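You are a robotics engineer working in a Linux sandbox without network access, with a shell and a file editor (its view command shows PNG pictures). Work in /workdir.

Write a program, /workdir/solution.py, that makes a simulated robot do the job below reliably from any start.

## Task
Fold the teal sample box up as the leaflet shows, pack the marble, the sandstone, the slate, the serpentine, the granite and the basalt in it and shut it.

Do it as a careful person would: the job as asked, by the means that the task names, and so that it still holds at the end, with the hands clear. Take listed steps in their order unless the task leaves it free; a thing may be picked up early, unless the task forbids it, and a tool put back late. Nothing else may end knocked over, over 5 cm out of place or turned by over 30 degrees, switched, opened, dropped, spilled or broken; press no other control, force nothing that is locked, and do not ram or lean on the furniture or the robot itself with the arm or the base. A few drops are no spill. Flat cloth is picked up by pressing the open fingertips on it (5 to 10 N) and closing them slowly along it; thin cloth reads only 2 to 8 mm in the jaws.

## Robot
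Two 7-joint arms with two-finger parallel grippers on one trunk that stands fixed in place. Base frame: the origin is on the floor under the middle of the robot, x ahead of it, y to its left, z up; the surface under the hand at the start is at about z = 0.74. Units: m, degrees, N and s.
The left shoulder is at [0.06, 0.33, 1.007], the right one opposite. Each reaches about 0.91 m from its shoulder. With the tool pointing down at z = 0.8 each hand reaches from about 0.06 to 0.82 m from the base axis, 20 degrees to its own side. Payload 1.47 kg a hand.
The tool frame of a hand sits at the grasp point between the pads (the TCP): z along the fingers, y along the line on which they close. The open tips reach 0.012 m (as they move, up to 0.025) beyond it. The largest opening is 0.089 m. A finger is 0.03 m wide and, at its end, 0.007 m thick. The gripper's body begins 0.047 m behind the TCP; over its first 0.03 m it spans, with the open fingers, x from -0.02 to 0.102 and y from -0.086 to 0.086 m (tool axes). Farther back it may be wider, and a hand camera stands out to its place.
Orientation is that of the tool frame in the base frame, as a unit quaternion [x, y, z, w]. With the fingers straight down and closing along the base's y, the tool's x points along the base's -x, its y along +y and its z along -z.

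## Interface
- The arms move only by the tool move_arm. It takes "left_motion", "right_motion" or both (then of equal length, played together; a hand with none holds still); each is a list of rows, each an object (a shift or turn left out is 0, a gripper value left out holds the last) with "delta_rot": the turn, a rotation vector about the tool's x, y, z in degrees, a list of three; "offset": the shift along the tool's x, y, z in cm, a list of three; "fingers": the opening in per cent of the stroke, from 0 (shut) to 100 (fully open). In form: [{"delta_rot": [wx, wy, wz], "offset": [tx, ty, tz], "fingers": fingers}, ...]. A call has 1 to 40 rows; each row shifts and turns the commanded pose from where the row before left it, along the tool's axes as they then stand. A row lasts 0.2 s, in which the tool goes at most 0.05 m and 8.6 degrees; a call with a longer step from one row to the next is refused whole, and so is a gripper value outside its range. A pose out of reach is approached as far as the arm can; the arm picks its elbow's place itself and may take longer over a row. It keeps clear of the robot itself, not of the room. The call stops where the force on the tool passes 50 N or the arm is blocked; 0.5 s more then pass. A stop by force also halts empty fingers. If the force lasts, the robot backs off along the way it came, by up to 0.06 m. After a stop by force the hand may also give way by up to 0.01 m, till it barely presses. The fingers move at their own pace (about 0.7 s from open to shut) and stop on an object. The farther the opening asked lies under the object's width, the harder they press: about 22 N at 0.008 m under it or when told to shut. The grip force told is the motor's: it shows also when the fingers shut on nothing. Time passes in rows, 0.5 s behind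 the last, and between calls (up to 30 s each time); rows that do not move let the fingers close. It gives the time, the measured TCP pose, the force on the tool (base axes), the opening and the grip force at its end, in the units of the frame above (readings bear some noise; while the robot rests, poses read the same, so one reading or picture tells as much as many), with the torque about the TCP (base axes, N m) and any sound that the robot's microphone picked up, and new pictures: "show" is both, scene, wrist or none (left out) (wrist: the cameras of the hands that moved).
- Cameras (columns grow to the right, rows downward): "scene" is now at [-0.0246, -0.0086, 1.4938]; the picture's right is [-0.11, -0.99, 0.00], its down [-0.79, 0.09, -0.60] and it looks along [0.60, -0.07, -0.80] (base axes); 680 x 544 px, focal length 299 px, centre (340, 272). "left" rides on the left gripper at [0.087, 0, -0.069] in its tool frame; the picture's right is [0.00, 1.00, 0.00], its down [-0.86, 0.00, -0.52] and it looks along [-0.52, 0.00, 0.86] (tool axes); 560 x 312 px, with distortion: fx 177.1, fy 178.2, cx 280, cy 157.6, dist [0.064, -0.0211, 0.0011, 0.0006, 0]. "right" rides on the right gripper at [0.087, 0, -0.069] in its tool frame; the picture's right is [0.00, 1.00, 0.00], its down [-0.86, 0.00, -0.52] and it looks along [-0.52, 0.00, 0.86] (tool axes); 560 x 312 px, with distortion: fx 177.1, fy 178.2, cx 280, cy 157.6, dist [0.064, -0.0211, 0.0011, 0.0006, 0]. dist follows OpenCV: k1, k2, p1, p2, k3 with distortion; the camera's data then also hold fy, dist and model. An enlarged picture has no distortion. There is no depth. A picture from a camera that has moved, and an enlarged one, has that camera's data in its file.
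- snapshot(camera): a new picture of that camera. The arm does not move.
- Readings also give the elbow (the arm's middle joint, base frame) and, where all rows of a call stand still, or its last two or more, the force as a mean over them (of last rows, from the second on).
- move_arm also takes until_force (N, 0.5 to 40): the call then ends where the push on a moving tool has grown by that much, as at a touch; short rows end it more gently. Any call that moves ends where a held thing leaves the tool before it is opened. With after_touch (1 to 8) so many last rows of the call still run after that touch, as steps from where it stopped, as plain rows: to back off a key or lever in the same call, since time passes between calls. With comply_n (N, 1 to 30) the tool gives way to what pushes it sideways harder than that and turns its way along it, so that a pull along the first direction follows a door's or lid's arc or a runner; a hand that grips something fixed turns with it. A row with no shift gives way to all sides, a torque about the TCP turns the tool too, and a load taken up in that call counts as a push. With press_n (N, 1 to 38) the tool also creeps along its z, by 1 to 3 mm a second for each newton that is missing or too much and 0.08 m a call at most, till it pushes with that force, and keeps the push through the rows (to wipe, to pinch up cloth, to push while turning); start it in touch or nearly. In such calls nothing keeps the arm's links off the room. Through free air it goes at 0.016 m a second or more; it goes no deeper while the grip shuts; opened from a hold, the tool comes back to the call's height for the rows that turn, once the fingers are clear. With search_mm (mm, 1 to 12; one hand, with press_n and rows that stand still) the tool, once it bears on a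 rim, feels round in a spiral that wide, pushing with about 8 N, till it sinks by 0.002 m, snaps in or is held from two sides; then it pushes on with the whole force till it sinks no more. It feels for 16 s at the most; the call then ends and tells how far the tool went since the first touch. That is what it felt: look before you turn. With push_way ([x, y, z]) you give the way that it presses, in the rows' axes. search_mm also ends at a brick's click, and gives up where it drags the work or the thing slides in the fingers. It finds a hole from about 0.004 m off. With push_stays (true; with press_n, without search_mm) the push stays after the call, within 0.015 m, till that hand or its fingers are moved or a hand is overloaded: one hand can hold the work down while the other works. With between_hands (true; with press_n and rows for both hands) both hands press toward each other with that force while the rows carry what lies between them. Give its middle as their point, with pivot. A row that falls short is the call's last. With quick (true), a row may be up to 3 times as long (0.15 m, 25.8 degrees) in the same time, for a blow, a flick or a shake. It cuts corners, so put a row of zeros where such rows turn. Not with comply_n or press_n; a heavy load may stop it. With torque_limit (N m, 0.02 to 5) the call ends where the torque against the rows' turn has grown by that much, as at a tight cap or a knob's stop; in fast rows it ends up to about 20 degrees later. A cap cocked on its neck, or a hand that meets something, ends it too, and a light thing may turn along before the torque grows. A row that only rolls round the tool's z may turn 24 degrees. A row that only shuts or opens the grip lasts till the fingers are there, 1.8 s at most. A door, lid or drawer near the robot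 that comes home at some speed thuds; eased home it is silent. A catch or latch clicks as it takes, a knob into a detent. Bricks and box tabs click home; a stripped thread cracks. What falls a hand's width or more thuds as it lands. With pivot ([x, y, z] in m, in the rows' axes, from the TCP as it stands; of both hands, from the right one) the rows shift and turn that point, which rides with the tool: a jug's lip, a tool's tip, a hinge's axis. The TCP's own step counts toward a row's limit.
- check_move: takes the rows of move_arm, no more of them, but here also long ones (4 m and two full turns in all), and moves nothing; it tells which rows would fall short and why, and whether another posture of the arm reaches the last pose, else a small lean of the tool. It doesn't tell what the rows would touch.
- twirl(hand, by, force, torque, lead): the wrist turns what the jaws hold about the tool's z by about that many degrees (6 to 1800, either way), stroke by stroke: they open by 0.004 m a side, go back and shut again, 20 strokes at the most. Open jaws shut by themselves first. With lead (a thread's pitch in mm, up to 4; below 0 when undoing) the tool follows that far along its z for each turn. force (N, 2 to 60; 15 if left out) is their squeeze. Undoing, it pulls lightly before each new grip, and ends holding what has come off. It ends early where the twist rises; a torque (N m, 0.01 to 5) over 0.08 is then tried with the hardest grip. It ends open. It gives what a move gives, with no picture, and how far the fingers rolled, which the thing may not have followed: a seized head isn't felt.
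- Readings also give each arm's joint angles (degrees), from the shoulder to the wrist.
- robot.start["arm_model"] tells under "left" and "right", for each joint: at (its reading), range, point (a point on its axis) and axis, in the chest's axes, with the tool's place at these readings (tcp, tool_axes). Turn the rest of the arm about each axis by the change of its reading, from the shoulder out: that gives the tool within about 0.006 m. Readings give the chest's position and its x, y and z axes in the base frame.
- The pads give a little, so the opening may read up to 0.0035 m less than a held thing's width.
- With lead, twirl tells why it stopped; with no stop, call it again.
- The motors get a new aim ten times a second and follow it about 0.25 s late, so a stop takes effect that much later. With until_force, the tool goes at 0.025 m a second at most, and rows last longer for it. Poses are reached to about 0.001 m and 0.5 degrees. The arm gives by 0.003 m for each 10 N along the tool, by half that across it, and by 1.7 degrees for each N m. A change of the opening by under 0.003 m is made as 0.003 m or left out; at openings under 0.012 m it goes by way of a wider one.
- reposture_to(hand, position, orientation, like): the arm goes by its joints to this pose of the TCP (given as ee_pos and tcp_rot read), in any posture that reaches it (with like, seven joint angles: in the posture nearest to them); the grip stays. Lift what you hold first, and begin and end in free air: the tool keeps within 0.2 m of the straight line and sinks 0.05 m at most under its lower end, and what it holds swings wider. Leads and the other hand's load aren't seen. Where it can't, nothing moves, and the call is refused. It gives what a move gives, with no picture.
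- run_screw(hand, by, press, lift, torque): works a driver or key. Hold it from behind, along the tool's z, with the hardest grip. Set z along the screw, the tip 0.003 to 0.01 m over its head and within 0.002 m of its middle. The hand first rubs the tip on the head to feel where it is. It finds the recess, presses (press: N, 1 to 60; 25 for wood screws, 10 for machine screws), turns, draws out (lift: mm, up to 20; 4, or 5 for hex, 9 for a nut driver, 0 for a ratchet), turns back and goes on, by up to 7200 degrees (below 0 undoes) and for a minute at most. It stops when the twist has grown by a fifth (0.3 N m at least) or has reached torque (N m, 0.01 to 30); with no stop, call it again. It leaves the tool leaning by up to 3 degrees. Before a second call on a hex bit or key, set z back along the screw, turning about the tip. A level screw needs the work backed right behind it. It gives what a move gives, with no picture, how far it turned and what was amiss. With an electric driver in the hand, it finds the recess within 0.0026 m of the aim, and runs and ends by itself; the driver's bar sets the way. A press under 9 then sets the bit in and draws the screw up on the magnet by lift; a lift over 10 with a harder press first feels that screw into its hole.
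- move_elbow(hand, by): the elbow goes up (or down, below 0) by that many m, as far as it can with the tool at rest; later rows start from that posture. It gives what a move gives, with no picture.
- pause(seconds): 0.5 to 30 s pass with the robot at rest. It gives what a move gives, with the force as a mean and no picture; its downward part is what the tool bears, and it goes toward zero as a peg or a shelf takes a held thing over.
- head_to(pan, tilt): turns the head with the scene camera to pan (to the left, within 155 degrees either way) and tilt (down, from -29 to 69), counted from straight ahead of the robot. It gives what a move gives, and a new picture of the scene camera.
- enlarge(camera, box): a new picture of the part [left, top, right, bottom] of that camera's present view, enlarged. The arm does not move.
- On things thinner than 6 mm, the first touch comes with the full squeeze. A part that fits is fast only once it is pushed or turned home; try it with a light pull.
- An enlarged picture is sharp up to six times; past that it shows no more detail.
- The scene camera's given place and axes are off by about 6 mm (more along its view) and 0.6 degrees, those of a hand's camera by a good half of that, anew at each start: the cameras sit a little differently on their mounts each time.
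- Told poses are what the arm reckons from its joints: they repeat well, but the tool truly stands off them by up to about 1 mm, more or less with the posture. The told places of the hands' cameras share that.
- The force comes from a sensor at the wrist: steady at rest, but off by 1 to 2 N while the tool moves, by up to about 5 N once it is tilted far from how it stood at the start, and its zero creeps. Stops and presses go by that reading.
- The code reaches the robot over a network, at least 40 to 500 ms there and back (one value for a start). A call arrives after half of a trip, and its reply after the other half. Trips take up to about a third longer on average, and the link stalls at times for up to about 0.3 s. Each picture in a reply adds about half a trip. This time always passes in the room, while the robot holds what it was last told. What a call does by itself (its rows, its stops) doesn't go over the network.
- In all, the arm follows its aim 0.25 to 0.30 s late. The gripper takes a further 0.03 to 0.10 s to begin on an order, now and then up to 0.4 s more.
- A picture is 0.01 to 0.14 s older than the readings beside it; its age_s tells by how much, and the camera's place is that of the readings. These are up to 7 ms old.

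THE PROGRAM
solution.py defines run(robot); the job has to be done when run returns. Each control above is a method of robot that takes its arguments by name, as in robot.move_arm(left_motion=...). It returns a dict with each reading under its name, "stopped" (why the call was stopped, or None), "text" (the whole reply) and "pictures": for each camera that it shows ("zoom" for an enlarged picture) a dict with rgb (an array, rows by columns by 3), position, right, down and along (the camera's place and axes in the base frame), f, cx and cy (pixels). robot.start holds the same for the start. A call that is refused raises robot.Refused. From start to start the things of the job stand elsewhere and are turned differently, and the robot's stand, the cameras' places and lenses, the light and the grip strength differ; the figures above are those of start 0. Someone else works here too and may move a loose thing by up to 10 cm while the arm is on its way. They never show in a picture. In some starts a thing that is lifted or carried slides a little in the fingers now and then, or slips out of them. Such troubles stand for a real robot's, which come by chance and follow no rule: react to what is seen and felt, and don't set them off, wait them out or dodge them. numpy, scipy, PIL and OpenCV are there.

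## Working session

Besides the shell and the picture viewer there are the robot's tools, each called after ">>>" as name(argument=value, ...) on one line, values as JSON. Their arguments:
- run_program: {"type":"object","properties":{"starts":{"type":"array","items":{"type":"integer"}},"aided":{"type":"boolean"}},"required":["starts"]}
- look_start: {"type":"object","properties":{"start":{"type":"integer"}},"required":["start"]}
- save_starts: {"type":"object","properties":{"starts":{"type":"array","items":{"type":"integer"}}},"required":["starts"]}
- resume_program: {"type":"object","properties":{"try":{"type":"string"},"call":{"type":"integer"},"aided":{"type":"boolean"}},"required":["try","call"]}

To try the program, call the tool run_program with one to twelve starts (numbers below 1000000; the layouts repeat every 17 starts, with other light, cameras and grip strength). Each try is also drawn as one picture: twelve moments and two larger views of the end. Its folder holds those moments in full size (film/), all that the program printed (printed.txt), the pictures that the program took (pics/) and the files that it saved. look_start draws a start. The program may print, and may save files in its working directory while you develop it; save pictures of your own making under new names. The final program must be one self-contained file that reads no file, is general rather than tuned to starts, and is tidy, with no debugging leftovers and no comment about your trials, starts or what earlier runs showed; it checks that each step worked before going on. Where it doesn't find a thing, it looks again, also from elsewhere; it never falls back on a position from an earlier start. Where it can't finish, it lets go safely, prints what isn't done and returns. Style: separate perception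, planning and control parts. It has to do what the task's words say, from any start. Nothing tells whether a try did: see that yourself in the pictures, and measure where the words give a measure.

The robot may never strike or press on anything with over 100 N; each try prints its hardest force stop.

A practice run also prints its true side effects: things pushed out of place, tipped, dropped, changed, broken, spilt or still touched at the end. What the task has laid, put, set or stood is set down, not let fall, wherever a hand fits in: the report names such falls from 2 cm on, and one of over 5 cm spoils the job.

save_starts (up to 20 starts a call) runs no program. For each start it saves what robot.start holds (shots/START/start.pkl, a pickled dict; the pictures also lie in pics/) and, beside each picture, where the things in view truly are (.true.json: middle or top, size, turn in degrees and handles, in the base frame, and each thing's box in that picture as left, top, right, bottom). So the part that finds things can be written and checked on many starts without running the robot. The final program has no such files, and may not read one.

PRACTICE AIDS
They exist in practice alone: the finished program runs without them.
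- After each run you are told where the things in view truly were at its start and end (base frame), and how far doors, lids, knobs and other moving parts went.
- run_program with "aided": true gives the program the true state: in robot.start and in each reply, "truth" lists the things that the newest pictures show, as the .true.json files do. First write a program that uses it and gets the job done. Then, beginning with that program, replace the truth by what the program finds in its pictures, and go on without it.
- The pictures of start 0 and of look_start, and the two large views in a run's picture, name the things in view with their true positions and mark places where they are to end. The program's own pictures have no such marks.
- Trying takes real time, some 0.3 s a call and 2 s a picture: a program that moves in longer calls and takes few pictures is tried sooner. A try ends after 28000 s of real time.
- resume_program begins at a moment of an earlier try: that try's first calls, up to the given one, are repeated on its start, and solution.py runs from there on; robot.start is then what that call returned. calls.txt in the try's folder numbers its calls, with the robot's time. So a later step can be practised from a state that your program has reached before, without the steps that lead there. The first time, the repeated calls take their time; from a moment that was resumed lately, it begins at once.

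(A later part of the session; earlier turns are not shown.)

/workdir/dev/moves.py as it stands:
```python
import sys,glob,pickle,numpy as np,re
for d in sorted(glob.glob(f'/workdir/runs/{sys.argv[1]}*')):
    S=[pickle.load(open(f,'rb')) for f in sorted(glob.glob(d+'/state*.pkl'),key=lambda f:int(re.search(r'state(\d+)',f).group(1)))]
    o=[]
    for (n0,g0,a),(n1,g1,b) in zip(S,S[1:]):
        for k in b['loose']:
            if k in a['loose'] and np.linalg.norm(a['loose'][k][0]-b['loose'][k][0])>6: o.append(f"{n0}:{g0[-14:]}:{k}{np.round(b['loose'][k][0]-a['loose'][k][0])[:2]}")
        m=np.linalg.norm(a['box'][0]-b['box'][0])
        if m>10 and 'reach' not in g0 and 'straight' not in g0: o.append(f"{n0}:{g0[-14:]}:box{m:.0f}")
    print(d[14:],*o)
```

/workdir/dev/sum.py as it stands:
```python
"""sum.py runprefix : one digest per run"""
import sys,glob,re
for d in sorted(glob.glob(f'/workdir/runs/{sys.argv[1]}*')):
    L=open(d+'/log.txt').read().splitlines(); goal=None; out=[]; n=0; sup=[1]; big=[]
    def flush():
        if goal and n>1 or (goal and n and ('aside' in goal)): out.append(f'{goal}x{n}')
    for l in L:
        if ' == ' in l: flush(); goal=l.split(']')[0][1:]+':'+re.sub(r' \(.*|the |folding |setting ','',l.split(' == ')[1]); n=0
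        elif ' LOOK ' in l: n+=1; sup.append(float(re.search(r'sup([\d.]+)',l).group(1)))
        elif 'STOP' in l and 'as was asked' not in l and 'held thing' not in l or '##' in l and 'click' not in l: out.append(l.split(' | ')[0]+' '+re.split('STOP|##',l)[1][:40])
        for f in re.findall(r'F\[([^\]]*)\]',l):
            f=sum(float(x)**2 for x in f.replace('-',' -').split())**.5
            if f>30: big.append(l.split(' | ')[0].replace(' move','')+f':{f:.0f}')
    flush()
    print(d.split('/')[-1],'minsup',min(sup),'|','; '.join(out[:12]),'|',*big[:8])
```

>>> run_program(starts=[1003,1004,1005,1006,1007,1008,1009,1010,1011])

```text
start 1003: the program ran to its end; ended at 1050 s after 477 calls; force stops 0; side effects: none; picture: runs/064_start1003/film.png
truly, at the start (base frame, m): teal sample box middle [0.529, -0.088, 0.741], turned -84.0 degrees; marble middle [0.521, 0.16, 0.75], turned -40.0 degrees; teal sample box inside top [0.531, -0.088, 0.743], turned -84.0 degrees; sandstone middle [0.584, -0.371, 0.75], turned -15.0 degrees; slate middle [0.697, -0.277, 0.75], turned 101.0 degrees; serpentine middle [0.545, 0.295, 0.75], turned 49.0 degrees; granite middle [0.441, 0.14, 0.75], turned 69.0 degrees; basalt middle [0.435, -0.288, 0.75], turned -105.0 degrees; teal sample box right front ear middle [0.453, -0.234, 0.741], turned to -0.0 degrees (shut 90.0, open 0.0); teal sample box right side middle [0.545, -0.224, 0.741], turned to 0.0 degrees (shut 90.0, open 0.0); teal sample box left front ear middle [0.422, 0.038, 0.741], turned to -0.0 degrees (shut 90.0, open 0.0); teal sample box left side middle [0.514, 0.048, 0.741], turned to 0.0 degrees (shut 90.0, open 0.0); teal sample box front wall middle [0.438, -0.098,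 0.741], turned to -0.0 degrees (shut 90.0, open 0.0); teal sample box wall top middle [0.409, -0.102, 0.741], turned to -0.0 degrees (shut 90.0, open 0.0); teal sample box inner wall middle [0.381, -0.105, 0.741], turned to -0.0 degrees (shut 90.0, open 0.0); teal sample box left back ear middle [0.605, 0.059, 0.741], turned to 0.0 degrees (shut 90.0, open 0.0)
truly, at the end (base frame, m): teal sample box middle [0.471, -0.028, 0.741], turned -91.0 degrees; marble middle [0.5, 0.033, 0.753], turned -91.0 degrees; teal sample box inside top [0.472, -0.028, 0.743], turned -91.0 degrees; sandstone middle [0.495, -0.089, 0.753], turned -90.0 degrees; slate middle [0.448, -0.089, 0.753], turned 89.0 degrees; serpentine middle [0.453, 0.034, 0.753], turned 89.0 degrees; granite middle [0.443, -0.026, 0.753], turned -91.0 degrees; teal sample box right side middle [0.469, -0.14, 0.767], turned to 89.3 degrees (shut 90.0, open 0.0); teal sample box right lid wing middle [0.472, -0.136, 0.774], turned to 87.8 degrees (shut 90.0, open 0.0); teal sample box right front ear middle [0.406, -0.109, 0.767], turned to 89.6 degrees (shut 90.0, open 0.0)
truly, parts that move: teal sample box right front ear turns from 90 (shut) to 0 (open) degrees: -0 at the start, -27.9 to 160.2 on the way, 89.6 at the end; teal sample box right side turns from 90 (shut) to 0 (open) degrees: 0 at the start, 0 to 146.6 on the way, 89.3 at the end; teal sample box left front ear turns from 90 (shut) to 0 (open) degrees: -0 at the start, -32.6 to 162.5 on the way, 89.6 at the end; teal sample box left side turns from 90 (shut) to 0 (open) degrees: 0 at the start, 0 to 147.9 on the way, 89.2 at the end; teal sample box front wall turns from 90 (shut) to 0 (open) degrees: -0 at the start, -0 to 91.1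 on the way, 89.4 at the end; teal sample box wall top turns from 90 (shut) to 0 (open) degrees: -0 at the start, -0 to 92.5 on the way, 86.9 at the end; teal sample box inner wall turns from 90 (shut) to 0 (open) degrees: -0 at the start, -0 to 108.9 on the way, 92.3 at the end; teal sample box left back ear turns from 90 (shut) to 0 (open) degrees: 0 at the start, -32.6 to 162.2 on the way, 89.5 at the end
DONE [477] LOOK (470.3,-28.5,740.0,-1.1) sup0.44 fw=90 wt=84 iw=93 bw=89 lid=91 tf=89 ls=92 lfe=91 lbe=93 lw=88 rs=90 rfe=91 rbe=93 rw=88

start 1004: the program ran to its end; ended at 1035 s after 469 calls; force stops 0; side effects: none; picture: runs/064_start1004/film.png
truly, at the start (base frame, m): teal sample box middle [0.528, 0.156, 0.741], turned -108.0 degrees; marble middle [0.73, 0.339, 0.75], turned 42.0 degrees; teal sample box inside top [0.529, 0.155, 0.743], turned -108.0 degrees; sandstone middle [0.412, -0.112, 0.75], turned -125.0 degrees; slate middle [0.501, -0.122, 0.75], turned 127.0 degrees; serpentine middle [0.468, 0.378, 0.75], turned -156.0 degrees; granite middle [0.627, 0.448, 0.75], turned -120.0 degrees; basalt middle [0.624, -0.232, 0.75], turned 41.0 degrees; teal sample box right side middle [0.486, 0.025, 0.741], turned to 0.0 degrees (shut 90.0, open 0.0); teal sample box right back ear middle [0.574, -0.003, 0.741], turned to 0.0 degrees (shut 90.0, open 0.0); teal sample box right front ear middle [0.398, 0.053, 0.741], turned to -0.0 degrees (shut 90.0, open 0.0); teal sample box left front ear middle [0.481, 0.314, 0.741], turned to -0.0 degrees (shut 90.0, open 0.0); teal sample box right lid wing middle [0.663, -0.02, 0.741], turned to 0.0 degrees (shut 90.0, open 0.0); teal sample box left side middle [0.569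, 0.286, 0.741], turned to 0.0 degrees (shut 90.0, open 0.0); teal sample box back wall middle [0.616, 0.128, 0.741], turned to -0.0 degrees (shut 90.0, open 0.0); teal sample box front wall middle [0.44, 0.184, 0.741], turned to -0.0 degrees (shut 90.0, open 0.0)
truly, at the end (base frame, m): teal sample box middle [0.473, -0.029, 0.741], turned -91.0 degrees; marble middle [0.503, 0.033, 0.753], turned -91.0 degrees; teal sample box inside top [0.475, -0.029, 0.743], turned -91.0 degrees; sandstone middle [0.5, -0.088, 0.753], turned -91.0 degrees; slate middle [0.451, -0.088, 0.753], turned 89.0 degrees; serpentine middle [0.454, 0.035, 0.753], turned -91.0 degrees; granite middle [0.447, -0.027, 0.753], turned -92.0 degrees; teal sample box right side middle [0.471, -0.14, 0.767], turned to 89.2 degrees (shut 90.0, open 0.0); teal sample box right lid wing middle [0.473, -0.136, 0.773], turned to 87.8 degrees (shut 90.0, open 0.0)
truly, parts that move: teal sample box right side turns from 90 (shut) to 0 (open) degrees: 0 at the start, 0 to 149.1 on the way, 89.2 at the end; teal sample box right back ear turns from 90 (shut) to 0 (open) degrees: 0 at the start, -37.7 to 161.6 on the way, 91.2 at the end; teal sample box right front ear turns from 90 (shut) to 0 (open) degrees: -0 at the start, -37.7 to 160.6 on the way, 89.6 at the end; teal sample box left front ear turns from 90 (shut) to 0 (open) degrees: -0 at the start, -23.7 to 161.3 on the way, 89.6 at the end; teal sample box right lid wing turns from 90 (shut) to 0 (open) degrees: 0 at the start, -0.2 to 107.2 on the way, 87.8 at the end; teal sample box left side turns from 90 (shut) to 0 (open) degrees: 0 at the start, 0 to 144.8 on the way, 89.6 at the end; teal sample box back wall turns from 90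 (shut) to 0 (open) degrees: -0 at the start, -1.4 to 90.6 on the way, 90.3 at the end; teal sample box front wall turns from 90 (shut) to 0 (open) degrees: -0 at the start, -0 to 91 on the way, 89.4 at the end
While folding the front wall: stopped in row 1 (right hand): the held thing left the tool; the commanded pose is now the measured one
DONE [469] LOOK (471.7,-26.2,739.3,-1.1) sup0.24 fw=90 wt=84 iw=93 bw=91 lid=90 tf=89 ls=90 lfe=92 lbe=93 lw=88 rs=90 rfe=91 rbe=94 rw=88

start 1005: the program ran to its end; ended at 992 s after 482 calls; force stops 0; side effects: none; picture: runs/064_start1005/film.png
truly, at the start (base frame, m): teal sample box middle [0.507, 0.028, 0.741], turned -85.0 degrees; marble middle [0.475, 0.372, 0.75], turned -152.0 degrees; teal sample box inside top [0.508, 0.028, 0.743], turned -85.0 degrees; sandstone middle [0.598, -0.197, 0.75], turned 48.0 degrees; slate middle [0.421, -0.238, 0.75], turned -178.0 degrees; serpentine middle [0.575, 0.303, 0.75], turned -68.0 degrees; granite middle [0.406, 0.227, 0.75], turned -142.0 degrees; basalt middle [0.37, -0.324, 0.75], turned 112.0 degrees; teal sample box right front ear middle [0.427, -0.117, 0.741], turned to -0.0 degrees (shut 90.0, open 0.0); teal sample box right side middle [0.52, -0.109, 0.741], turned to 0.0 degrees (shut 90.0, open 0.0); teal sample box front wall middle [0.415, 0.019, 0.741], turned to -0.0 degrees (shut 90.0, open 0.0); teal sample box wall top middle [0.386, 0.017, 0.741], turned to -0.0 degrees (shut 90.0, open 0.0); teal sample box left side middle [0.494, 0.165, 0.741], turned to 0.0 degrees (shut 90.0, open 0.0); teal sample box inner wall middle [0.358, 0.014, 0.741], turned to -0.0 degrees (shut 90.0, open 0.0); teal sample box right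 back ear middle [0.611, -0.1, 0.741], turned to 0.0 degrees (shut 90.0, open 0.0); teal sample box left back ear middle [0.585, 0.173, 0.741], turned to 0.0 degrees (shut 90.0, open 0.0)
truly, at the end (base frame, m): teal sample box middle [0.472, -0.03, 0.741], turned -90.0 degrees; marble middle [0.501, 0.032, 0.753], turned -90.0 degrees; teal sample box inside top [0.474, -0.03, 0.743], turned -90.0 degrees; sandstone middle [0.499, -0.092, 0.753], turned 90.0 degrees; slate middle [0.449, -0.091, 0.753], turned 90.0 degrees; serpentine middle [0.453, 0.031, 0.753], turned -90.0 degrees; granite middle [0.444, -0.03, 0.753], turned 90.0 degrees; teal sample box right side middle [0.472, -0.141, 0.767], turned to 89.4 degrees (shut 90.0, open 0.0); teal sample box right lid wing middle [0.474, -0.137, 0.773], turned to 87.9 degrees (shut 90.0, open 0.0); teal sample box right front ear middle [0.408, -0.112, 0.767], turned to 89.6 degrees (shut 90.0, open 0.0)
truly, parts that move: teal sample box right front ear turns from 90 (shut) to 0 (open) degrees: -0 at the start, -43.5 to 161.6 on the way, 89.6 at the end; teal sample box right side turns from 90 (shut) to 0 (open) degrees: 0 at the start, 0 to 150.6 on the way, 89.4 at the end; teal sample box front wall turns from 90 (shut) to 0 (open) degrees: -0 at the start, -0 to 90.7 on the way, 89.4 at the end; teal sample box wall top turns from 90 (shut) to 0 (open) degrees: -0 at the start, -0 to 98.3 on the way, 89 at the end; teal sample box left side turns from 90 (shut) to 0 (open) degrees: 0 at the start, 0 to 150.6 on the way, 89.9 at the end; teal sample box inner wall turns from 90 (shut) to 0 (open) degrees: -0 at the start, -0 to 108.8 on the way, 90.2 at the end; teal sample box right back ear turns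 from 90 (shut) to 0 (open) degrees: 0 at the start, -43.5 to 161.1 on the way, 90.5 at the end; teal sample box left back ear turns from 90 (shut) to 0 (open) degrees: 0 at the start, -43.8 to 160.9 on the way, 90.5 at the end
DONE [482] LOOK (472.0,-28.9,739.9,-0.0) sup0.61 fw=90 wt=84 iw=93 bw=91 lid=89 tf=89 ls=91 lfe=92 lbe=92 lw=88 rs=91 rfe=92 rbe=92 rw=88

start 1006: the program ran to its end; ended at 981 s after 432 calls; force stops 0; side effects: none; picture: runs/064_start1006/film.png
truly, at the start (base frame, m): teal sample box middle [0.55, -0.016, 0.741], turned -80.0 degrees; marble middle [0.542, 0.211, 0.75], turned 50.0 degrees; teal sample box inside top [0.551, -0.016, 0.743], turned -80.0 degrees; sandstone middle [0.568, -0.279, 0.75], turned 89.0 degrees; slate middle [0.466, -0.367, 0.75], turned 45.0 degrees; serpentine middle [0.596, 0.357, 0.75], turned -20.0 degrees; granite middle [0.694, 0.213, 0.75], turned 170.0 degrees; basalt middle [0.576, -0.384, 0.75], turned -92.0 degrees; teal sample box left front ear middle [0.434, 0.102, 0.741], turned to -0.0 degrees (shut 90.0, open 0.0); teal sample box left side middle [0.525, 0.119, 0.741], turned to 0.0 degrees (shut 90.0, open 0.0); teal sample box front wall middle [0.459, -0.032, 0.741], turned to -0.0 degrees (shut 90.0, open 0.0); teal sample box wall top middle [0.43, -0.038, 0.741], turned to -0.0 degrees (shut 90.0, open 0.0); teal sample box inner wall middle [0.402, -0.043, 0.741], turned to -0.0 degrees (shut 90.0, open 0.0); teal sample box left back ear middle [0.615, 0.135, 0.741], turned to 0.0 degrees (shut 90.0, open 0.0); teal sample box right front ear middle [0.483, -0.167, 0.741], turned to -0.0 degrees (shut 90.0, open 0.0); teal sample box right side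 middle [0.574, -0.151, 0.741], turned to 0.0 degrees (shut 90.0, open 0.0)
truly, at the end (base frame, m): teal sample box middle [0.47, -0.03, 0.741], turned -90.0 degrees; marble middle [0.496, 0.031, 0.753], turned -90.0 degrees; teal sample box inside top [0.472, -0.03, 0.743], turned -90.0 degrees; sandstone middle [0.497, -0.09, 0.753], turned 90.0 degrees; slate middle [0.449, -0.091, 0.753], turned 90.0 degrees; serpentine middle [0.449, 0.032, 0.753], turned -89.0 degrees; granite middle [0.444, -0.031, 0.753], turned 90.0 degrees; teal sample box right side middle [0.47, -0.142, 0.767], turned to 89.7 degrees (shut 90.0, open 0.0); teal sample box right lid wing middle [0.474, -0.138, 0.773], turned to 87.9 degrees (shut 90.0, open 0.0); teal sample box right front ear middle [0.407, -0.112, 0.767], turned to 89.6 degrees (shut 90.0, open 0.0)
truly, parts that move: teal sample box left front ear turns from 90 (shut) to 0 (open) degrees: -0 at the start, -25.1 to 160.9 on the way, 89.6 at the end; teal sample box left side turns from 90 (shut) to 0 (open) degrees: 0 at the start, 0 to 145.3 on the way, 89.6 at the end; teal sample box front wall turns from 90 (shut) to 0 (open) degrees: -0 at the start, -0 to 91.1 on the way, 89.4 at the end; teal sample box wall top turns from 90 (shut) to 0 (open) degrees: -0 at the start, -0 to 93.7 on the way, 85.6 at the end; teal sample box inner wall turns from 90 (shut) to 0 (open) degrees: -0 at the start, -0 to 108.5 on the way, 93.6 at the end; teal sample box left back ear turns from 90 (shut) to 0 (open) degrees: 0 at the start, -25.1 to 160.2 on the way, 89.5 at the end; teal sample box right front ear turns from 90 (shut) to 0 (open) degrees: -0 at the start, -24.7 to 160.9 on the way, 89.6 at the end; teal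 sample box right side turns from 90 (shut) to 0 (open) degrees: 0 at the start, 0 to 145.1 on the way, 89.7 at the end
DONE [432] LOOK (472.5,-30.1,740.0,0.5) sup0.71 fw=88 wt=84 iw=93 bw=89 lid=92 tf=65 ls=92 lfe=92 lbe=92 lw=88 rs=92 rfe=92 rbe=92 rw=85

start 1007: the program ran to its end; ended at 1249 s after 571 calls; force stops 0; side effects: none; picture: runs/064_start1007/film.png
truly, at the start (base frame, m): teal sample box middle [0.52, 0.127, 0.741], turned -64.0 degrees; marble middle [0.473, 0.357, 0.75], turned -5.0 degrees; teal sample box inside top [0.522, 0.127, 0.743], turned -64.0 degrees; sandstone middle [0.456, -0.129, 0.75], turned -152.0 degrees; slate middle [0.551, -0.194, 0.75], turned 69.0 degrees; serpentine middle [0.737, 0.396, 0.75], turned -96.0 degrees; granite middle [0.46, 0.433, 0.75], turned -173.0 degrees; basalt middle [0.65, -0.212, 0.75], turned 98.0 degrees; teal sample box left back ear middle [0.544, 0.29, 0.741], turned to 0.0 degrees (shut 90.0, open 0.0); teal sample box left side middle [0.461, 0.25, 0.741], turned to 0.0 degrees (shut 90.0, open 0.0); teal sample box right front ear middle [0.496, -0.037, 0.741], turned to -0.0 degrees (shut 90.0, open 0.0); teal sample box left lid wing middle [0.63, 0.319, 0.741], turned to 0.0 degrees (shut 90.0, open 0.0); teal sample box left front ear middle [0.378, 0.21, 0.741], turned to -0.0 degrees (shut 90.0, open 0.0); teal sample box right side middle [0.58, 0.003, 0.741], turned to 0.0 degrees (shut 90.0, open 0.0); teal sample box inner wall middle [0.386, 0.062, 0.741], turned to -0.0 degrees (shut 90.0, open 0.0); teal sample box wall top middle [0.411, 0.074, 0.741], turned to -0.0 degrees (shut 90.0, open 0.0)
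truly, at the end (base frame, m): teal sample box middle [0.471, -0.028, 0.741], turned -90.0 degrees; marble middle [0.5, 0.032, 0.753], turned -90.0 degrees; teal sample box inside top [0.473, -0.028, 0.743], turned -90.0 degrees; sandstone middle [0.498, -0.09, 0.753], turned -91.0 degrees; slate middle [0.45, -0.089, 0.753], turned 90.0 degrees; serpentine middle [0.449, 0.032, 0.753], turned -90.0 degrees; granite middle [0.444, -0.029, 0.753], turned 90.0 degrees; teal sample box right lid wing middle [0.474, -0.154, 0.799], turned to -17.3 degrees (shut 90.0, open 0.0); teal sample box right side middle [0.472, -0.14, 0.767], turned to 89.1 degrees (shut 90.0, open 0.0); teal sample box right front ear middle [0.408, -0.111, 0.767], turned to 89.6 degrees (shut 90.0, open 0.0)
truly, parts that move: teal sample box left back ear turns from 90 (shut) to 0 (open) degrees: 0 at the start, -47.8 to 162 on the way, 91.7 at the end; teal sample box left side turns from 90 (shut) to 0 (open) degrees: 0 at the start, 0 to 151.7 on the way, 89.1 at the end; teal sample box right front ear turns from 90 (shut) to 0 (open) degrees: -0 at the start, -25.9 to 161.6 on the way, 89.6 at the end; teal sample box left lid wing turns from 90 (shut) to 0 (open) degrees: 0 at the start, 0 to 107.5 on the way, 87.8 at the end; teal sample box left front ear turns from 90 (shut) to 0 (open) degrees: -0 at the start, -47.8 to 160.1 on the way, 89.6 at the end; teal sample box right side turns from 90 (shut) to 0 (open) degrees: 0 at the start, 0 to 145.6 on the way, 89.1 at the end; teal sample box inner wall turns from 90 (shut) to 0 (open) degrees: -0 at the start, -0 to 108.6 on the way, 93.2 at the end; teal sample box wall top turns from 90 (shut) to 0 (open) degrees: -0 at the start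, -0 to 89.4 on the way, 86 at the end
Not done: shutting the lid (4 tries failed). Not packed: none. The box is not shut.

start 1008: the program ran to its end; ended at 1013 s after 481 calls; force stops 0; side effects: none; picture: runs/064_start1008/film.png
truly, at the start (base frame, m): teal sample box middle [0.577, -0.031, 0.741], turned -85.0 degrees; marble middle [0.621, 0.371, 0.75], turned 104.0 degrees; teal sample box inside top [0.579, -0.031, 0.743], turned -85.0 degrees; sandstone middle [0.682, -0.272, 0.75], turned -116.0 degrees; slate middle [0.516, -0.277, 0.75], turned 147.0 degrees; serpentine middle [0.71, 0.227, 0.75], turned 115.0 degrees; granite middle [0.561, 0.187, 0.75], turned 156.0 degrees; basalt middle [0.548, -0.365, 0.75], turned -101.0 degrees; teal sample box right front ear middle [0.497, -0.175, 0.741], turned to -0.0 degrees (shut 90.0, open 0.0); teal sample box inner wall middle [0.428, -0.044, 0.741], turned to -0.0 degrees (shut 90.0, open 0.0); teal sample box wall top middle [0.456, -0.041, 0.741], turned to -0.0 degrees (shut 90.0, open 0.0); teal sample box front wall middle [0.485, -0.039, 0.741], turned to -0.0 degrees (shut 90.0, open 0.0); teal sample box right side middle [0.589, -0.167, 0.741], turned to 0.0 degrees (shut 90.0, open 0.0); teal sample box right back ear middle [0.68, -0.159, 0.741], turned to 0.0 degrees (shut 90.0, open 0.0); teal sample box left front ear middle [0.473, 0.098, 0.741], turned to -0.0 degrees (shut 90.0, open 0.0); teal sample box back wall middle [0.669, -0.023, 0.741], turned to -0.0 degrees (shut 90.0, open 0.0)
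truly, at the end (base frame, m): teal sample box middle [0.502, -0.06, 0.741], turned -89.0 degrees; marble middle [0.529, 0.001, 0.753], turned 91.0 degrees; teal sample box inside top [0.504, -0.06, 0.743], turned -89.0 degrees; sandstone middle [0.53, -0.121, 0.753], turned -89.0 degrees; slate middle [0.483, -0.122, 0.753], turned 91.0 degrees; serpentine middle [0.481, 0.001, 0.753], turned 91.0 degrees; granite middle [0.476, -0.061, 0.753], turned 91.0 degrees; teal sample box right side middle [0.504, -0.172, 0.767], turned to 89.2 degrees (shut 90.0, open 0.0); teal sample box right lid wing middle [0.507, -0.168, 0.774], turned to 87.8 degrees (shut 90.0, open 0.0); teal sample box right front ear middle [0.44, -0.144, 0.767], turned to 89.6 degrees (shut 90.0, open 0.0)
truly, parts that move: teal sample box right front ear turns from 90 (shut) to 0 (open) degrees: -0 at the start, -29.4 to 161.4 on the way, 89.6 at the end; teal sample box inner wall turns from 90 (shut) to 0 (open) degrees: -0 at the start, -0 to 108.8 on the way, 91.7 at the end; teal sample box wall top turns from 90 (shut) to 0 (open) degrees: -0 at the start, -0 to 97.3 on the way, 87.4 at the end; teal sample box front wall turns from 90 (shut) to 0 (open) degrees: -0 at the start, -0 to 91 on the way, 89.4 at the end; teal sample box right side turns from 90 (shut) to 0 (open) degrees: 0 at the start, 0 to 147.2 on the way, 89.2 at the end; teal sample box right back ear turns from 90 (shut) to 0 (open) degrees: 0 at the start, -29.3 to 162.1 on the way, 90.8 at the end; teal sample box left front ear turns from 90 (shut) to 0 (open) degrees: -0 at the start, -39.9 to 161.1 on the way, 89.6 at the end; teal sample box back wall turns from 90 (shut) to 0 (open) degrees: -0 at the start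, -1.2 to 90.5 on the way, 89.5 at the end
DONE [481] LOOK (502.0,-63.9,740.0,1.5) sup0.18 fw=89 wt=84 iw=93 bw=90 lid=98 tf=89 ls=90 lfe=91 lbe=93 lw=88 rs=90 rfe=91 rbe=93 rw=88

start 1009: the program ran to its end; ended at 1118 s after 476 calls; force stops 0; side effects: none; picture: runs/064_start1009/film.png
truly, at the start (base frame, m): teal sample box middle [0.499, 0.056, 0.741], turned -112.0 degrees; marble middle [0.685, 0.369, 0.75], turned 49.0 degrees; teal sample box inside top [0.5, 0.055, 0.743], turned -112.0 degrees; sandstone middle [0.627, -0.195, 0.75], turned 146.0 degrees; slate middle [0.535, -0.19, 0.75], turned 77.0 degrees; serpentine middle [0.713, 0.273, 0.75], turned 23.0 degrees; granite middle [0.58, 0.314, 0.75], turned 89.0 degrees; basalt middle [0.378, -0.168, 0.75], turned 85.0 degrees; teal sample box right side middle [0.448, -0.072, 0.741], turned to 0.0 degrees (shut 90.0, open 0.0); teal sample box right back ear middle [0.533, -0.105, 0.741], turned to 0.0 degrees (shut 90.0, open 0.0); teal sample box right front ear middle [0.362, -0.038, 0.741], turned to -0.0 degrees (shut 90.0, open 0.0); teal sample box right lid wing middle [0.622, -0.129, 0.741], turned to 0.0 degrees (shut 90.0, open 0.0); teal sample box back wall middle [0.584, 0.022, 0.741], turned to -0.0 degrees (shut 90.0, open 0.0); teal sample box front wall middle [0.413, 0.09, 0.741], turned to -0.0 degrees (shut 90.0, open 0.0); teal sample box wall top middle [0.386, 0.1, 0.741], turned to -0.0 degrees (shut 90.0, open 0.0); teal sample box lid middle [0.665, -0.01, 0.741], turned to -0.0 degrees (shut 90.0, open 0.0)
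truly, at the end (base frame, m): teal sample box middle [0.466, -0.029, 0.741], turned -90.0 degrees; marble middle [0.495, 0.033, 0.753], turned 90.0 degrees; teal sample box inside top [0.467, -0.029, 0.743], turned -90.0 degrees; sandstone middle [0.493, -0.089, 0.753], turned -91.0 degrees; slate middle [0.445, -0.089, 0.753], turned 90.0 degrees; serpentine middle [0.446, 0.033, 0.753], turned -90.0 degrees; granite middle [0.441, -0.027, 0.753], turned 89.0 degrees; basalt middle [0.498, -0.029, 0.753], turned 90.0 degrees; teal sample box right side middle [0.465, -0.141, 0.767], turned to 89.5 degrees (shut 90.0, open 0.0); teal sample box right lid wing middle [0.468, -0.137, 0.773], turned to 87.9 degrees (shut 90.0, open 0.0)
truly, parts that move: teal sample box right side turns from 90 (shut) to 0 (open) degrees: 0 at the start, 0 to 151 on the way, 89.5 at the end; teal sample box right back ear turns from 90 (shut) to 0 (open) degrees: 0 at the start, -45.2 to 161 on the way, 89.5 at the end; teal sample box right front ear turns from 90 (shut) to 0 (open) degrees: -0 at the start, -45.2 to 160.8 on the way, 89.6 at the end; teal sample box right lid wing turns from 90 (shut) to 0 (open) degrees: 0 at the start, -0.1 to 107.7 on the way, 87.9 at the end; teal sample box back wall turns from 90 (shut) to 0 (open) degrees: -0 at the start, -1.1 to 90.5 on the way, 88.7 at the end; teal sample box front wall turns from 90 (shut) to 0 (open) degrees: -0 at the start, -0 to 91.1 on the way, 89.4 at the end; teal sample box wall top turns from 90 (shut) to 0 (open) degrees: -0 at the start, -0 to 97.3 on the way, 87 at the end; teal sample box lid turns from 90 (shut) to 0 (open) degrees: -0 at the start, -0.1 to 91.5 on the way, 91.5 at the end
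DONE [476] LOOK (466.0,-29.5,740.5,-0.6) sup0.65 fw=91 wt=84 iw=93 bw=90 lid=92 tf=89 ls=91 lfe=92 lbe=93 lw=82 rs=91 rfe=91 rbe=94 rw=88

start 1010: the program ran to its end; ended at 978 s after 475 calls; force stops 0; side effects: none; picture: runs/064_start1010/film.png
truly, at the start (base frame, m): teal sample box middle [0.479, -0.009, 0.741], turned -67.0 degrees; marble middle [0.395, 0.29, 0.75], turned 121.0 degrees; teal sample box inside top [0.48, -0.008, 0.743], turned -67.0 degrees; sandstone middle [0.756, -0.144, 0.75], turned 30.0 degrees; slate middle [0.439, -0.364, 0.75], turned -16.0 degrees; serpentine middle [0.472, 0.42, 0.75], turned -9.0 degrees; granite middle [0.593, 0.247, 0.75], turned 106.0 degrees; basalt middle [0.572, -0.196, 0.75], turned -111.0 degrees; teal sample box right front ear middle [0.446, -0.171, 0.741], turned to -0.0 degrees (shut 90.0, open 0.0); teal sample box right side middle [0.531, -0.136, 0.741], turned to 0.0 degrees (shut 90.0, open 0.0); teal sample box left back ear middle [0.511, 0.153, 0.741], turned to 0.0 degrees (shut 90.0, open 0.0); teal sample box left side middle [0.426, 0.118, 0.741], turned to 0.0 degrees (shut 90.0, open 0.0); teal sample box wall top middle [0.367, -0.056, 0.741], turned to -0.0 degrees (shut 90.0, open 0.0); teal sample box inner wall middle [0.341, -0.067, 0.741], turned to -0.0 degrees (shut 90.0, open 0.0); teal sample box front wall middle [0.393, -0.045, 0.741], turned to -0.0 degrees (shut 90.0, open 0.0); teal sample box left lid wing middle [0.598, 0.177, 0.741], turned to 0.0 degrees (shut 90.0, open 0.0)
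truly, at the end (base frame, m): teal sample box middle [0.472, -0.03, 0.741], turned -90.0 degrees; marble middle [0.498, 0.03, 0.753], turned 90.0 degrees; teal sample box inside top [0.473, -0.03, 0.743], turned -90.0 degrees; sandstone middle [0.5, -0.093, 0.753], turned -90.0 degrees; slate middle [0.451, -0.092, 0.753], turned -90.0 degrees; serpentine middle [0.45, 0.03, 0.753], turned -90.0 degrees; granite middle [0.445, -0.032, 0.753], turned -90.0 degrees; teal sample box right side middle [0.472, -0.142, 0.767], turned to 90.2 degrees (shut 90.0, open 0.0); teal sample box right lid wing middle [0.475, -0.138, 0.773], turned to 88.0 degrees (shut 90.0, open 0.0); teal sample box right front ear middle [0.408, -0.112, 0.767], turned to 89.6 degrees (shut 90.0, open 0.0)
truly, parts that move: teal sample box right front ear turns from 90 (shut) to 0 (open) degrees: -0 at the start, -27.9 to 161.9 on the way, 89.6 at the end; teal sample box right side turns from 90 (shut) to 0 (open) degrees: 0 at the start, 0 to 146.8 on the way, 90.2 at the end; teal sample box left back ear turns from 90 (shut) to 0 (open) degrees: 0 at the start, -47.6 to 162.7 on the way, 89.6 at the end; teal sample box left side turns from 90 (shut) to 0 (open) degrees: 0 at the start, 0 to 151.6 on the way, 90.8 at the end; teal sample box wall top turns from 90 (shut) to 0 (open) degrees: -0 at the start, -0 to 96.6 on the way, 87.3 at the end; teal sample box inner wall turns from 90 (shut) to 0 (open) degrees: -0 at the start, -0 to 109 on the way, 91.9 at the end; teal sample box front wall turns from 90 (shut) to 0 (open) degrees: -0 at the start, -0 to 91.1 on the way, 89.4 at the end; teal sample box left lid wing turns from 90 (shut) to 0 (open) degrees: 0 at the start, 0 to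 107.4 on the way, 88.1 at the end
DONE [475] LOOK (473.0,-32.8,739.8,0.1) sup0.72 fw=89 wt=84 iw=93 bw=89 lid=91 tf=89 ls=91 lfe=92 lbe=94 lw=88 rs=90 rfe=93 rbe=93 rw=88

start 1011: the program ran to its end; ended at 956 s after 476 calls; force stops 0; side effects: none; picture: runs/064_start1011/film.png
truly, at the start (base frame, m): teal sample box middle [0.586, 0.04, 0.741], turned -65.0 degrees; marble middle [0.476, 0.338, 0.75], turned -155.0 degrees; teal sample box inside top [0.587, 0.041, 0.743], turned -65.0 degrees; sandstone middle [0.637, -0.342, 0.75], turned 80.0 degrees; slate middle [0.683, -0.197, 0.75], turned -176.0 degrees; serpentine middle [0.685, 0.346, 0.75], turned 11.0 degrees; granite middle [0.586, 0.294, 0.75], turned -45.0 degrees; basalt middle [0.754, -0.313, 0.75], turned -34.0 degrees; teal sample box right front ear middle [0.561, -0.123, 0.741], turned to -0.0 degrees (shut 90.0, open 0.0); teal sample box right side middle [0.645, -0.084, 0.741], turned to 0.0 degrees (shut 90.0, open 0.0); teal sample box right back ear middle [0.727, -0.044, 0.741], turned to 0.0 degrees (shut 90.0, open 0.0); teal sample box inner wall middle [0.451, -0.024, 0.741], turned to -0.0 degrees (shut 90.0, open 0.0); teal sample box wall top middle [0.476, -0.011, 0.741], turned to -0.0 degrees (shut 90.0, open 0.0); teal sample box front wall middle [0.503, 0.001, 0.741], turned to -0.0 degrees (shut 90.0, open 0.0); teal sample box right lid wing middle [0.805, 0.004, 0.741], turned to 0.0 degrees (shut 90.0, open 0.0); teal sample box back wall middle [0.669, 0.08, 0.741], turned to -0.0 degrees (shut 90.0, open 0.0)
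truly, at the end (base frame, m): teal sample box middle [0.501, -0.059, 0.741], turned -91.0 degrees; marble middle [0.53, 0.001, 0.753], turned -90.0 degrees; teal sample box inside top [0.503, -0.059, 0.743], turned -91.0 degrees; sandstone middle [0.528, -0.122, 0.753], turned 89.0 degrees; slate middle [0.479, -0.12, 0.753], turned -91.0 degrees; serpentine middle [0.481, 0.002, 0.753], turned -90.0 degrees; granite middle [0.473, -0.06, 0.753], turned -90.0 degrees; teal sample box right lid wing middle [0.502, -0.167, 0.774], turned to 87.8 degrees (shut 90.0, open 0.0); teal sample box right side middle [0.5, -0.171, 0.767], turned to 89.2 degrees (shut 90.0, open 0.0); teal sample box right front ear middle [0.437, -0.141, 0.767], turned to 89.6 degrees (shut 90.0, open 0.0)
truly, parts that move: teal sample box right front ear turns from 90 (shut) to 0 (open) degrees: -0 at the start, -21.7 to 161 on the way, 89.6 at the end; teal sample box right side turns from 90 (shut) to 0 (open) degrees: 0 at the start, 0 to 144.1 on the way, 89.2 at the end; teal sample box right back ear turns from 90 (shut) to 0 (open) degrees: 0 at the start, -21.7 to 161.4 on the way, 90.3 at the end; teal sample box inner wall turns from 90 (shut) to 0 (open) degrees: -0 at the start, -0 to 109.3 on the way, 94 at the end; teal sample box wall top turns from 90 (shut) to 0 (open) degrees: -0 at the start, -0 to 89.6 on the way, 85.1 at the end; teal sample box front wall turns from 90 (shut) to 0 (open) degrees: -0 at the start, -0 to 91.1 on the way, 89.4 at the end; teal sample box right lid wing turns from 90 (shut) to 0 (open) degrees: 0 at the start, 0 to 107.9 on the way, 87.8 at the end; teal sample box back wall turns from 90 (shut) to 0 (open) degrees: -0 at the start, -1.1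 to 90.2 on the way, 90.2 at the end
DONE [476] LOOK (501.6,-61.0,739.7,-0.3) sup0.54 fw=88 wt=84 iw=93 bw=91 lid=89 tf=65 ls=92 lfe=92 lbe=92 lw=85 rs=91 rfe=92 rbe=92 rw=82
```

```bash
cd /workdir; python3 dev/sum.py 064; python3 dev/moves.py 064; grep -n "==\|LOOK\|CHECK" runs/064_start1007/log.txt | tail -32 | cut -c1-260; cat runs/064_start1007/printed.txt
```

```text
064_start1003 minsup 0.71 | 54:left sidex2; 428:shutting lidx2 |
064_start1004 minsup 0.76 | 29:right sidex2; 142:front wallx2 |
064_start1005 minsup 0.82 | 29:right sidex2; 79:left sidex2 |
064_start1006 minsup 0.72 |  |
064_start1007 minsup 0.71 | 54:left sidex2; 343:packing serpentinex2; 477:shutting lidx4 |
064_start1008 minsup 0.86 | 29:right sidex2; 79:left sidex2 |
064_start1009 minsup 0.82 | 29:right sidex2; 240:slate asidex1 |
064_start1010 minsup 0.79 | 54:left sidex2; 226:sandstone asidex1; 420:lowering wings into boxx2 |
064_start1011 minsup 0.89 | 54:left sidex2; 240:basalt asidex1 |
064_start1003
064_start1004 142:the front wall:box43
064_start1005
064_start1006
064_start1007
064_start1008
064_start1009 240:he slate aside:slate[-40. -39.]
064_start1010 226:andstone aside:sandstone[ -60. -102.]
064_start1011 240:e basalt aside:basalt[ -60. -141.]
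287:[377] CHECK noted serp[450.3 153.9] [55. 40. 20.] [-23.1  61.6   3. ] 89 True [None, None]
290:[381] LOOK (496.8,107.5,739.8,24.5) sup0.81 fw=89 wt=84 iw=93 bw=38 ls=91 lfe=91 lbe=93 rs=90 rfe=92 rbe=92
292:[383] == packing the granite (543s)
305:[397] CHECK noted gran[480.5 100.4] [55. 40. 20.] [-17.7   0.2   3. ] -89 True [None, None]
308:[401] LOOK (495.8,107.2,739.8,24.5) sup0.81 fw=89 wt=84 iw=93 bw=39 ls=91 lfe=91 lbe=93 rs=90 rfe=92 rbe=92
310:[403] == packing the basalt (560s)
324:[418] CHECK noted basa[521.1 117.5] [55. 40. 20.] [27.3 -1.1  3. ] -90 True [None, None]
327:[422] LOOK (495.8,107.2,739.8,24.5) sup0.80 fw=89 wt=84 iw=93 bw=39 ls=91 lfe=91 lbe=93 rs=90 rfe=92 rbe=92
328:[422] == packing the marble (581s)
329:[422] == packing the sandstone (581s)
330:[422] == packing the slate (581s)
331:[422] == packing the serpentine (581s)
332:[422] == packing the granite (581s)
333:[422] == packing the basalt (581s)
334:[422] == setting the box straight (582s)
344:[435] LOOK (479.9,-29.3,739.8,0.2) sup0.95 fw=89 wt=84 iw=93 bw=39 ls=90 lfe=91 lbe=93 lw=-2 rs=89 rfe=92 rbe=92
345:[435] == folding the left wing and the right wing (596s)
357:[450] LOOK (478.0,-29.7,739.8,0.3) sup0.95 fw=90 wt=84 iw=93 bw=41 ls=90 lfe=91 lbe=93 lw=61 rs=89 rfe=92 rbe=92 rw=61
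358:[450] == folding the tuck flap (623s)
369:[463] LOOK (474.1,-28.9,739.8,-0.3) sup0.95 fw=89 wt=84 iw=93 bw=45 tf=61 ls=90 lfe=91 lbe=93 lw=60 rs=89 rfe=92 rbe=92 rw=61
370:[463] == lowering the wings into the box (649s)
381:[477] LOOK (471.2,-28.6,739.8,-0.2) sup0.85 fw=89 wt=84 iw=93 bw=90 lid=51 tf=61 ls=90 lfe=91 lbe=93 lw=88 rs=89 rfe=92 rbe=92 rw=94
382:[477] == shutting the lid (672s)
384:[479] CHECK lid back wall=90.2>90.2/None lid=50.9>51.8/None tuck flap=60.7>60.7/None [-0.7 -2.5  0. ]
401:[500] LOOK (472.7,-28.6,739.8,0.1) sup0.71 fw=89 wt=84 iw=93 bw=92 lid=42 tf=89 ls=91 lfe=91 lbe=93 lw=94 rs=91 rfe=92 rbe=92 rw=85
403:[502] CHECK lid back wall=91.5>91.5/None lid=41.7>88.6/None tuck flap=89.0>89.0/None [-0.9 -2.5  0. ]
419:[522] LOOK (472.8,-28.5,739.8,0.1) sup0.74 fw=89 wt=84 iw=93 bw=91 lid=42 tf=89 ls=91 lfe=91 lbe=93 lw=55 rs=91 rfe=92 rbe=92 rw=88
421:[524] CHECK lid back wall=91.2>91.2/None lid=41.9>88.9/None tuck flap=89.0>89.0/None [-0.8 -2.7  0. ]
437:[544] LOOK (472.7,-28.5,739.8,0.1) sup0.73 fw=89 wt=84 iw=93 bw=91 lid=42 tf=89 ls=91 lfe=91 lbe=93 lw=55 rs=91 rfe=92 rbe=92 rw=85
439:[546] CHECK lid back wall=91.0>91.0/None lid=42.0>89.0/None tuck flap=89.0>89.0/None [-0.6 -2.9  0. ]
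455:[566] LOOK (472.8,-28.4,739.8,0.1) sup0.71 fw=88 wt=84 iw=93 bw=91 lid=42 tf=89 ls=92 lfe=91 lbe=93 lw=55 rs=91 rfe=92 rbe=92 rw=85
457:[568] CHECK lid back wall=90.7>90.7/None lid=42.4>89.3/None tuck flap=89.0>89.0/None [-0.6 -2.7  0. ]
Not done: shutting the lid (4 tries failed). Not packed: none. The box is not shut.
```

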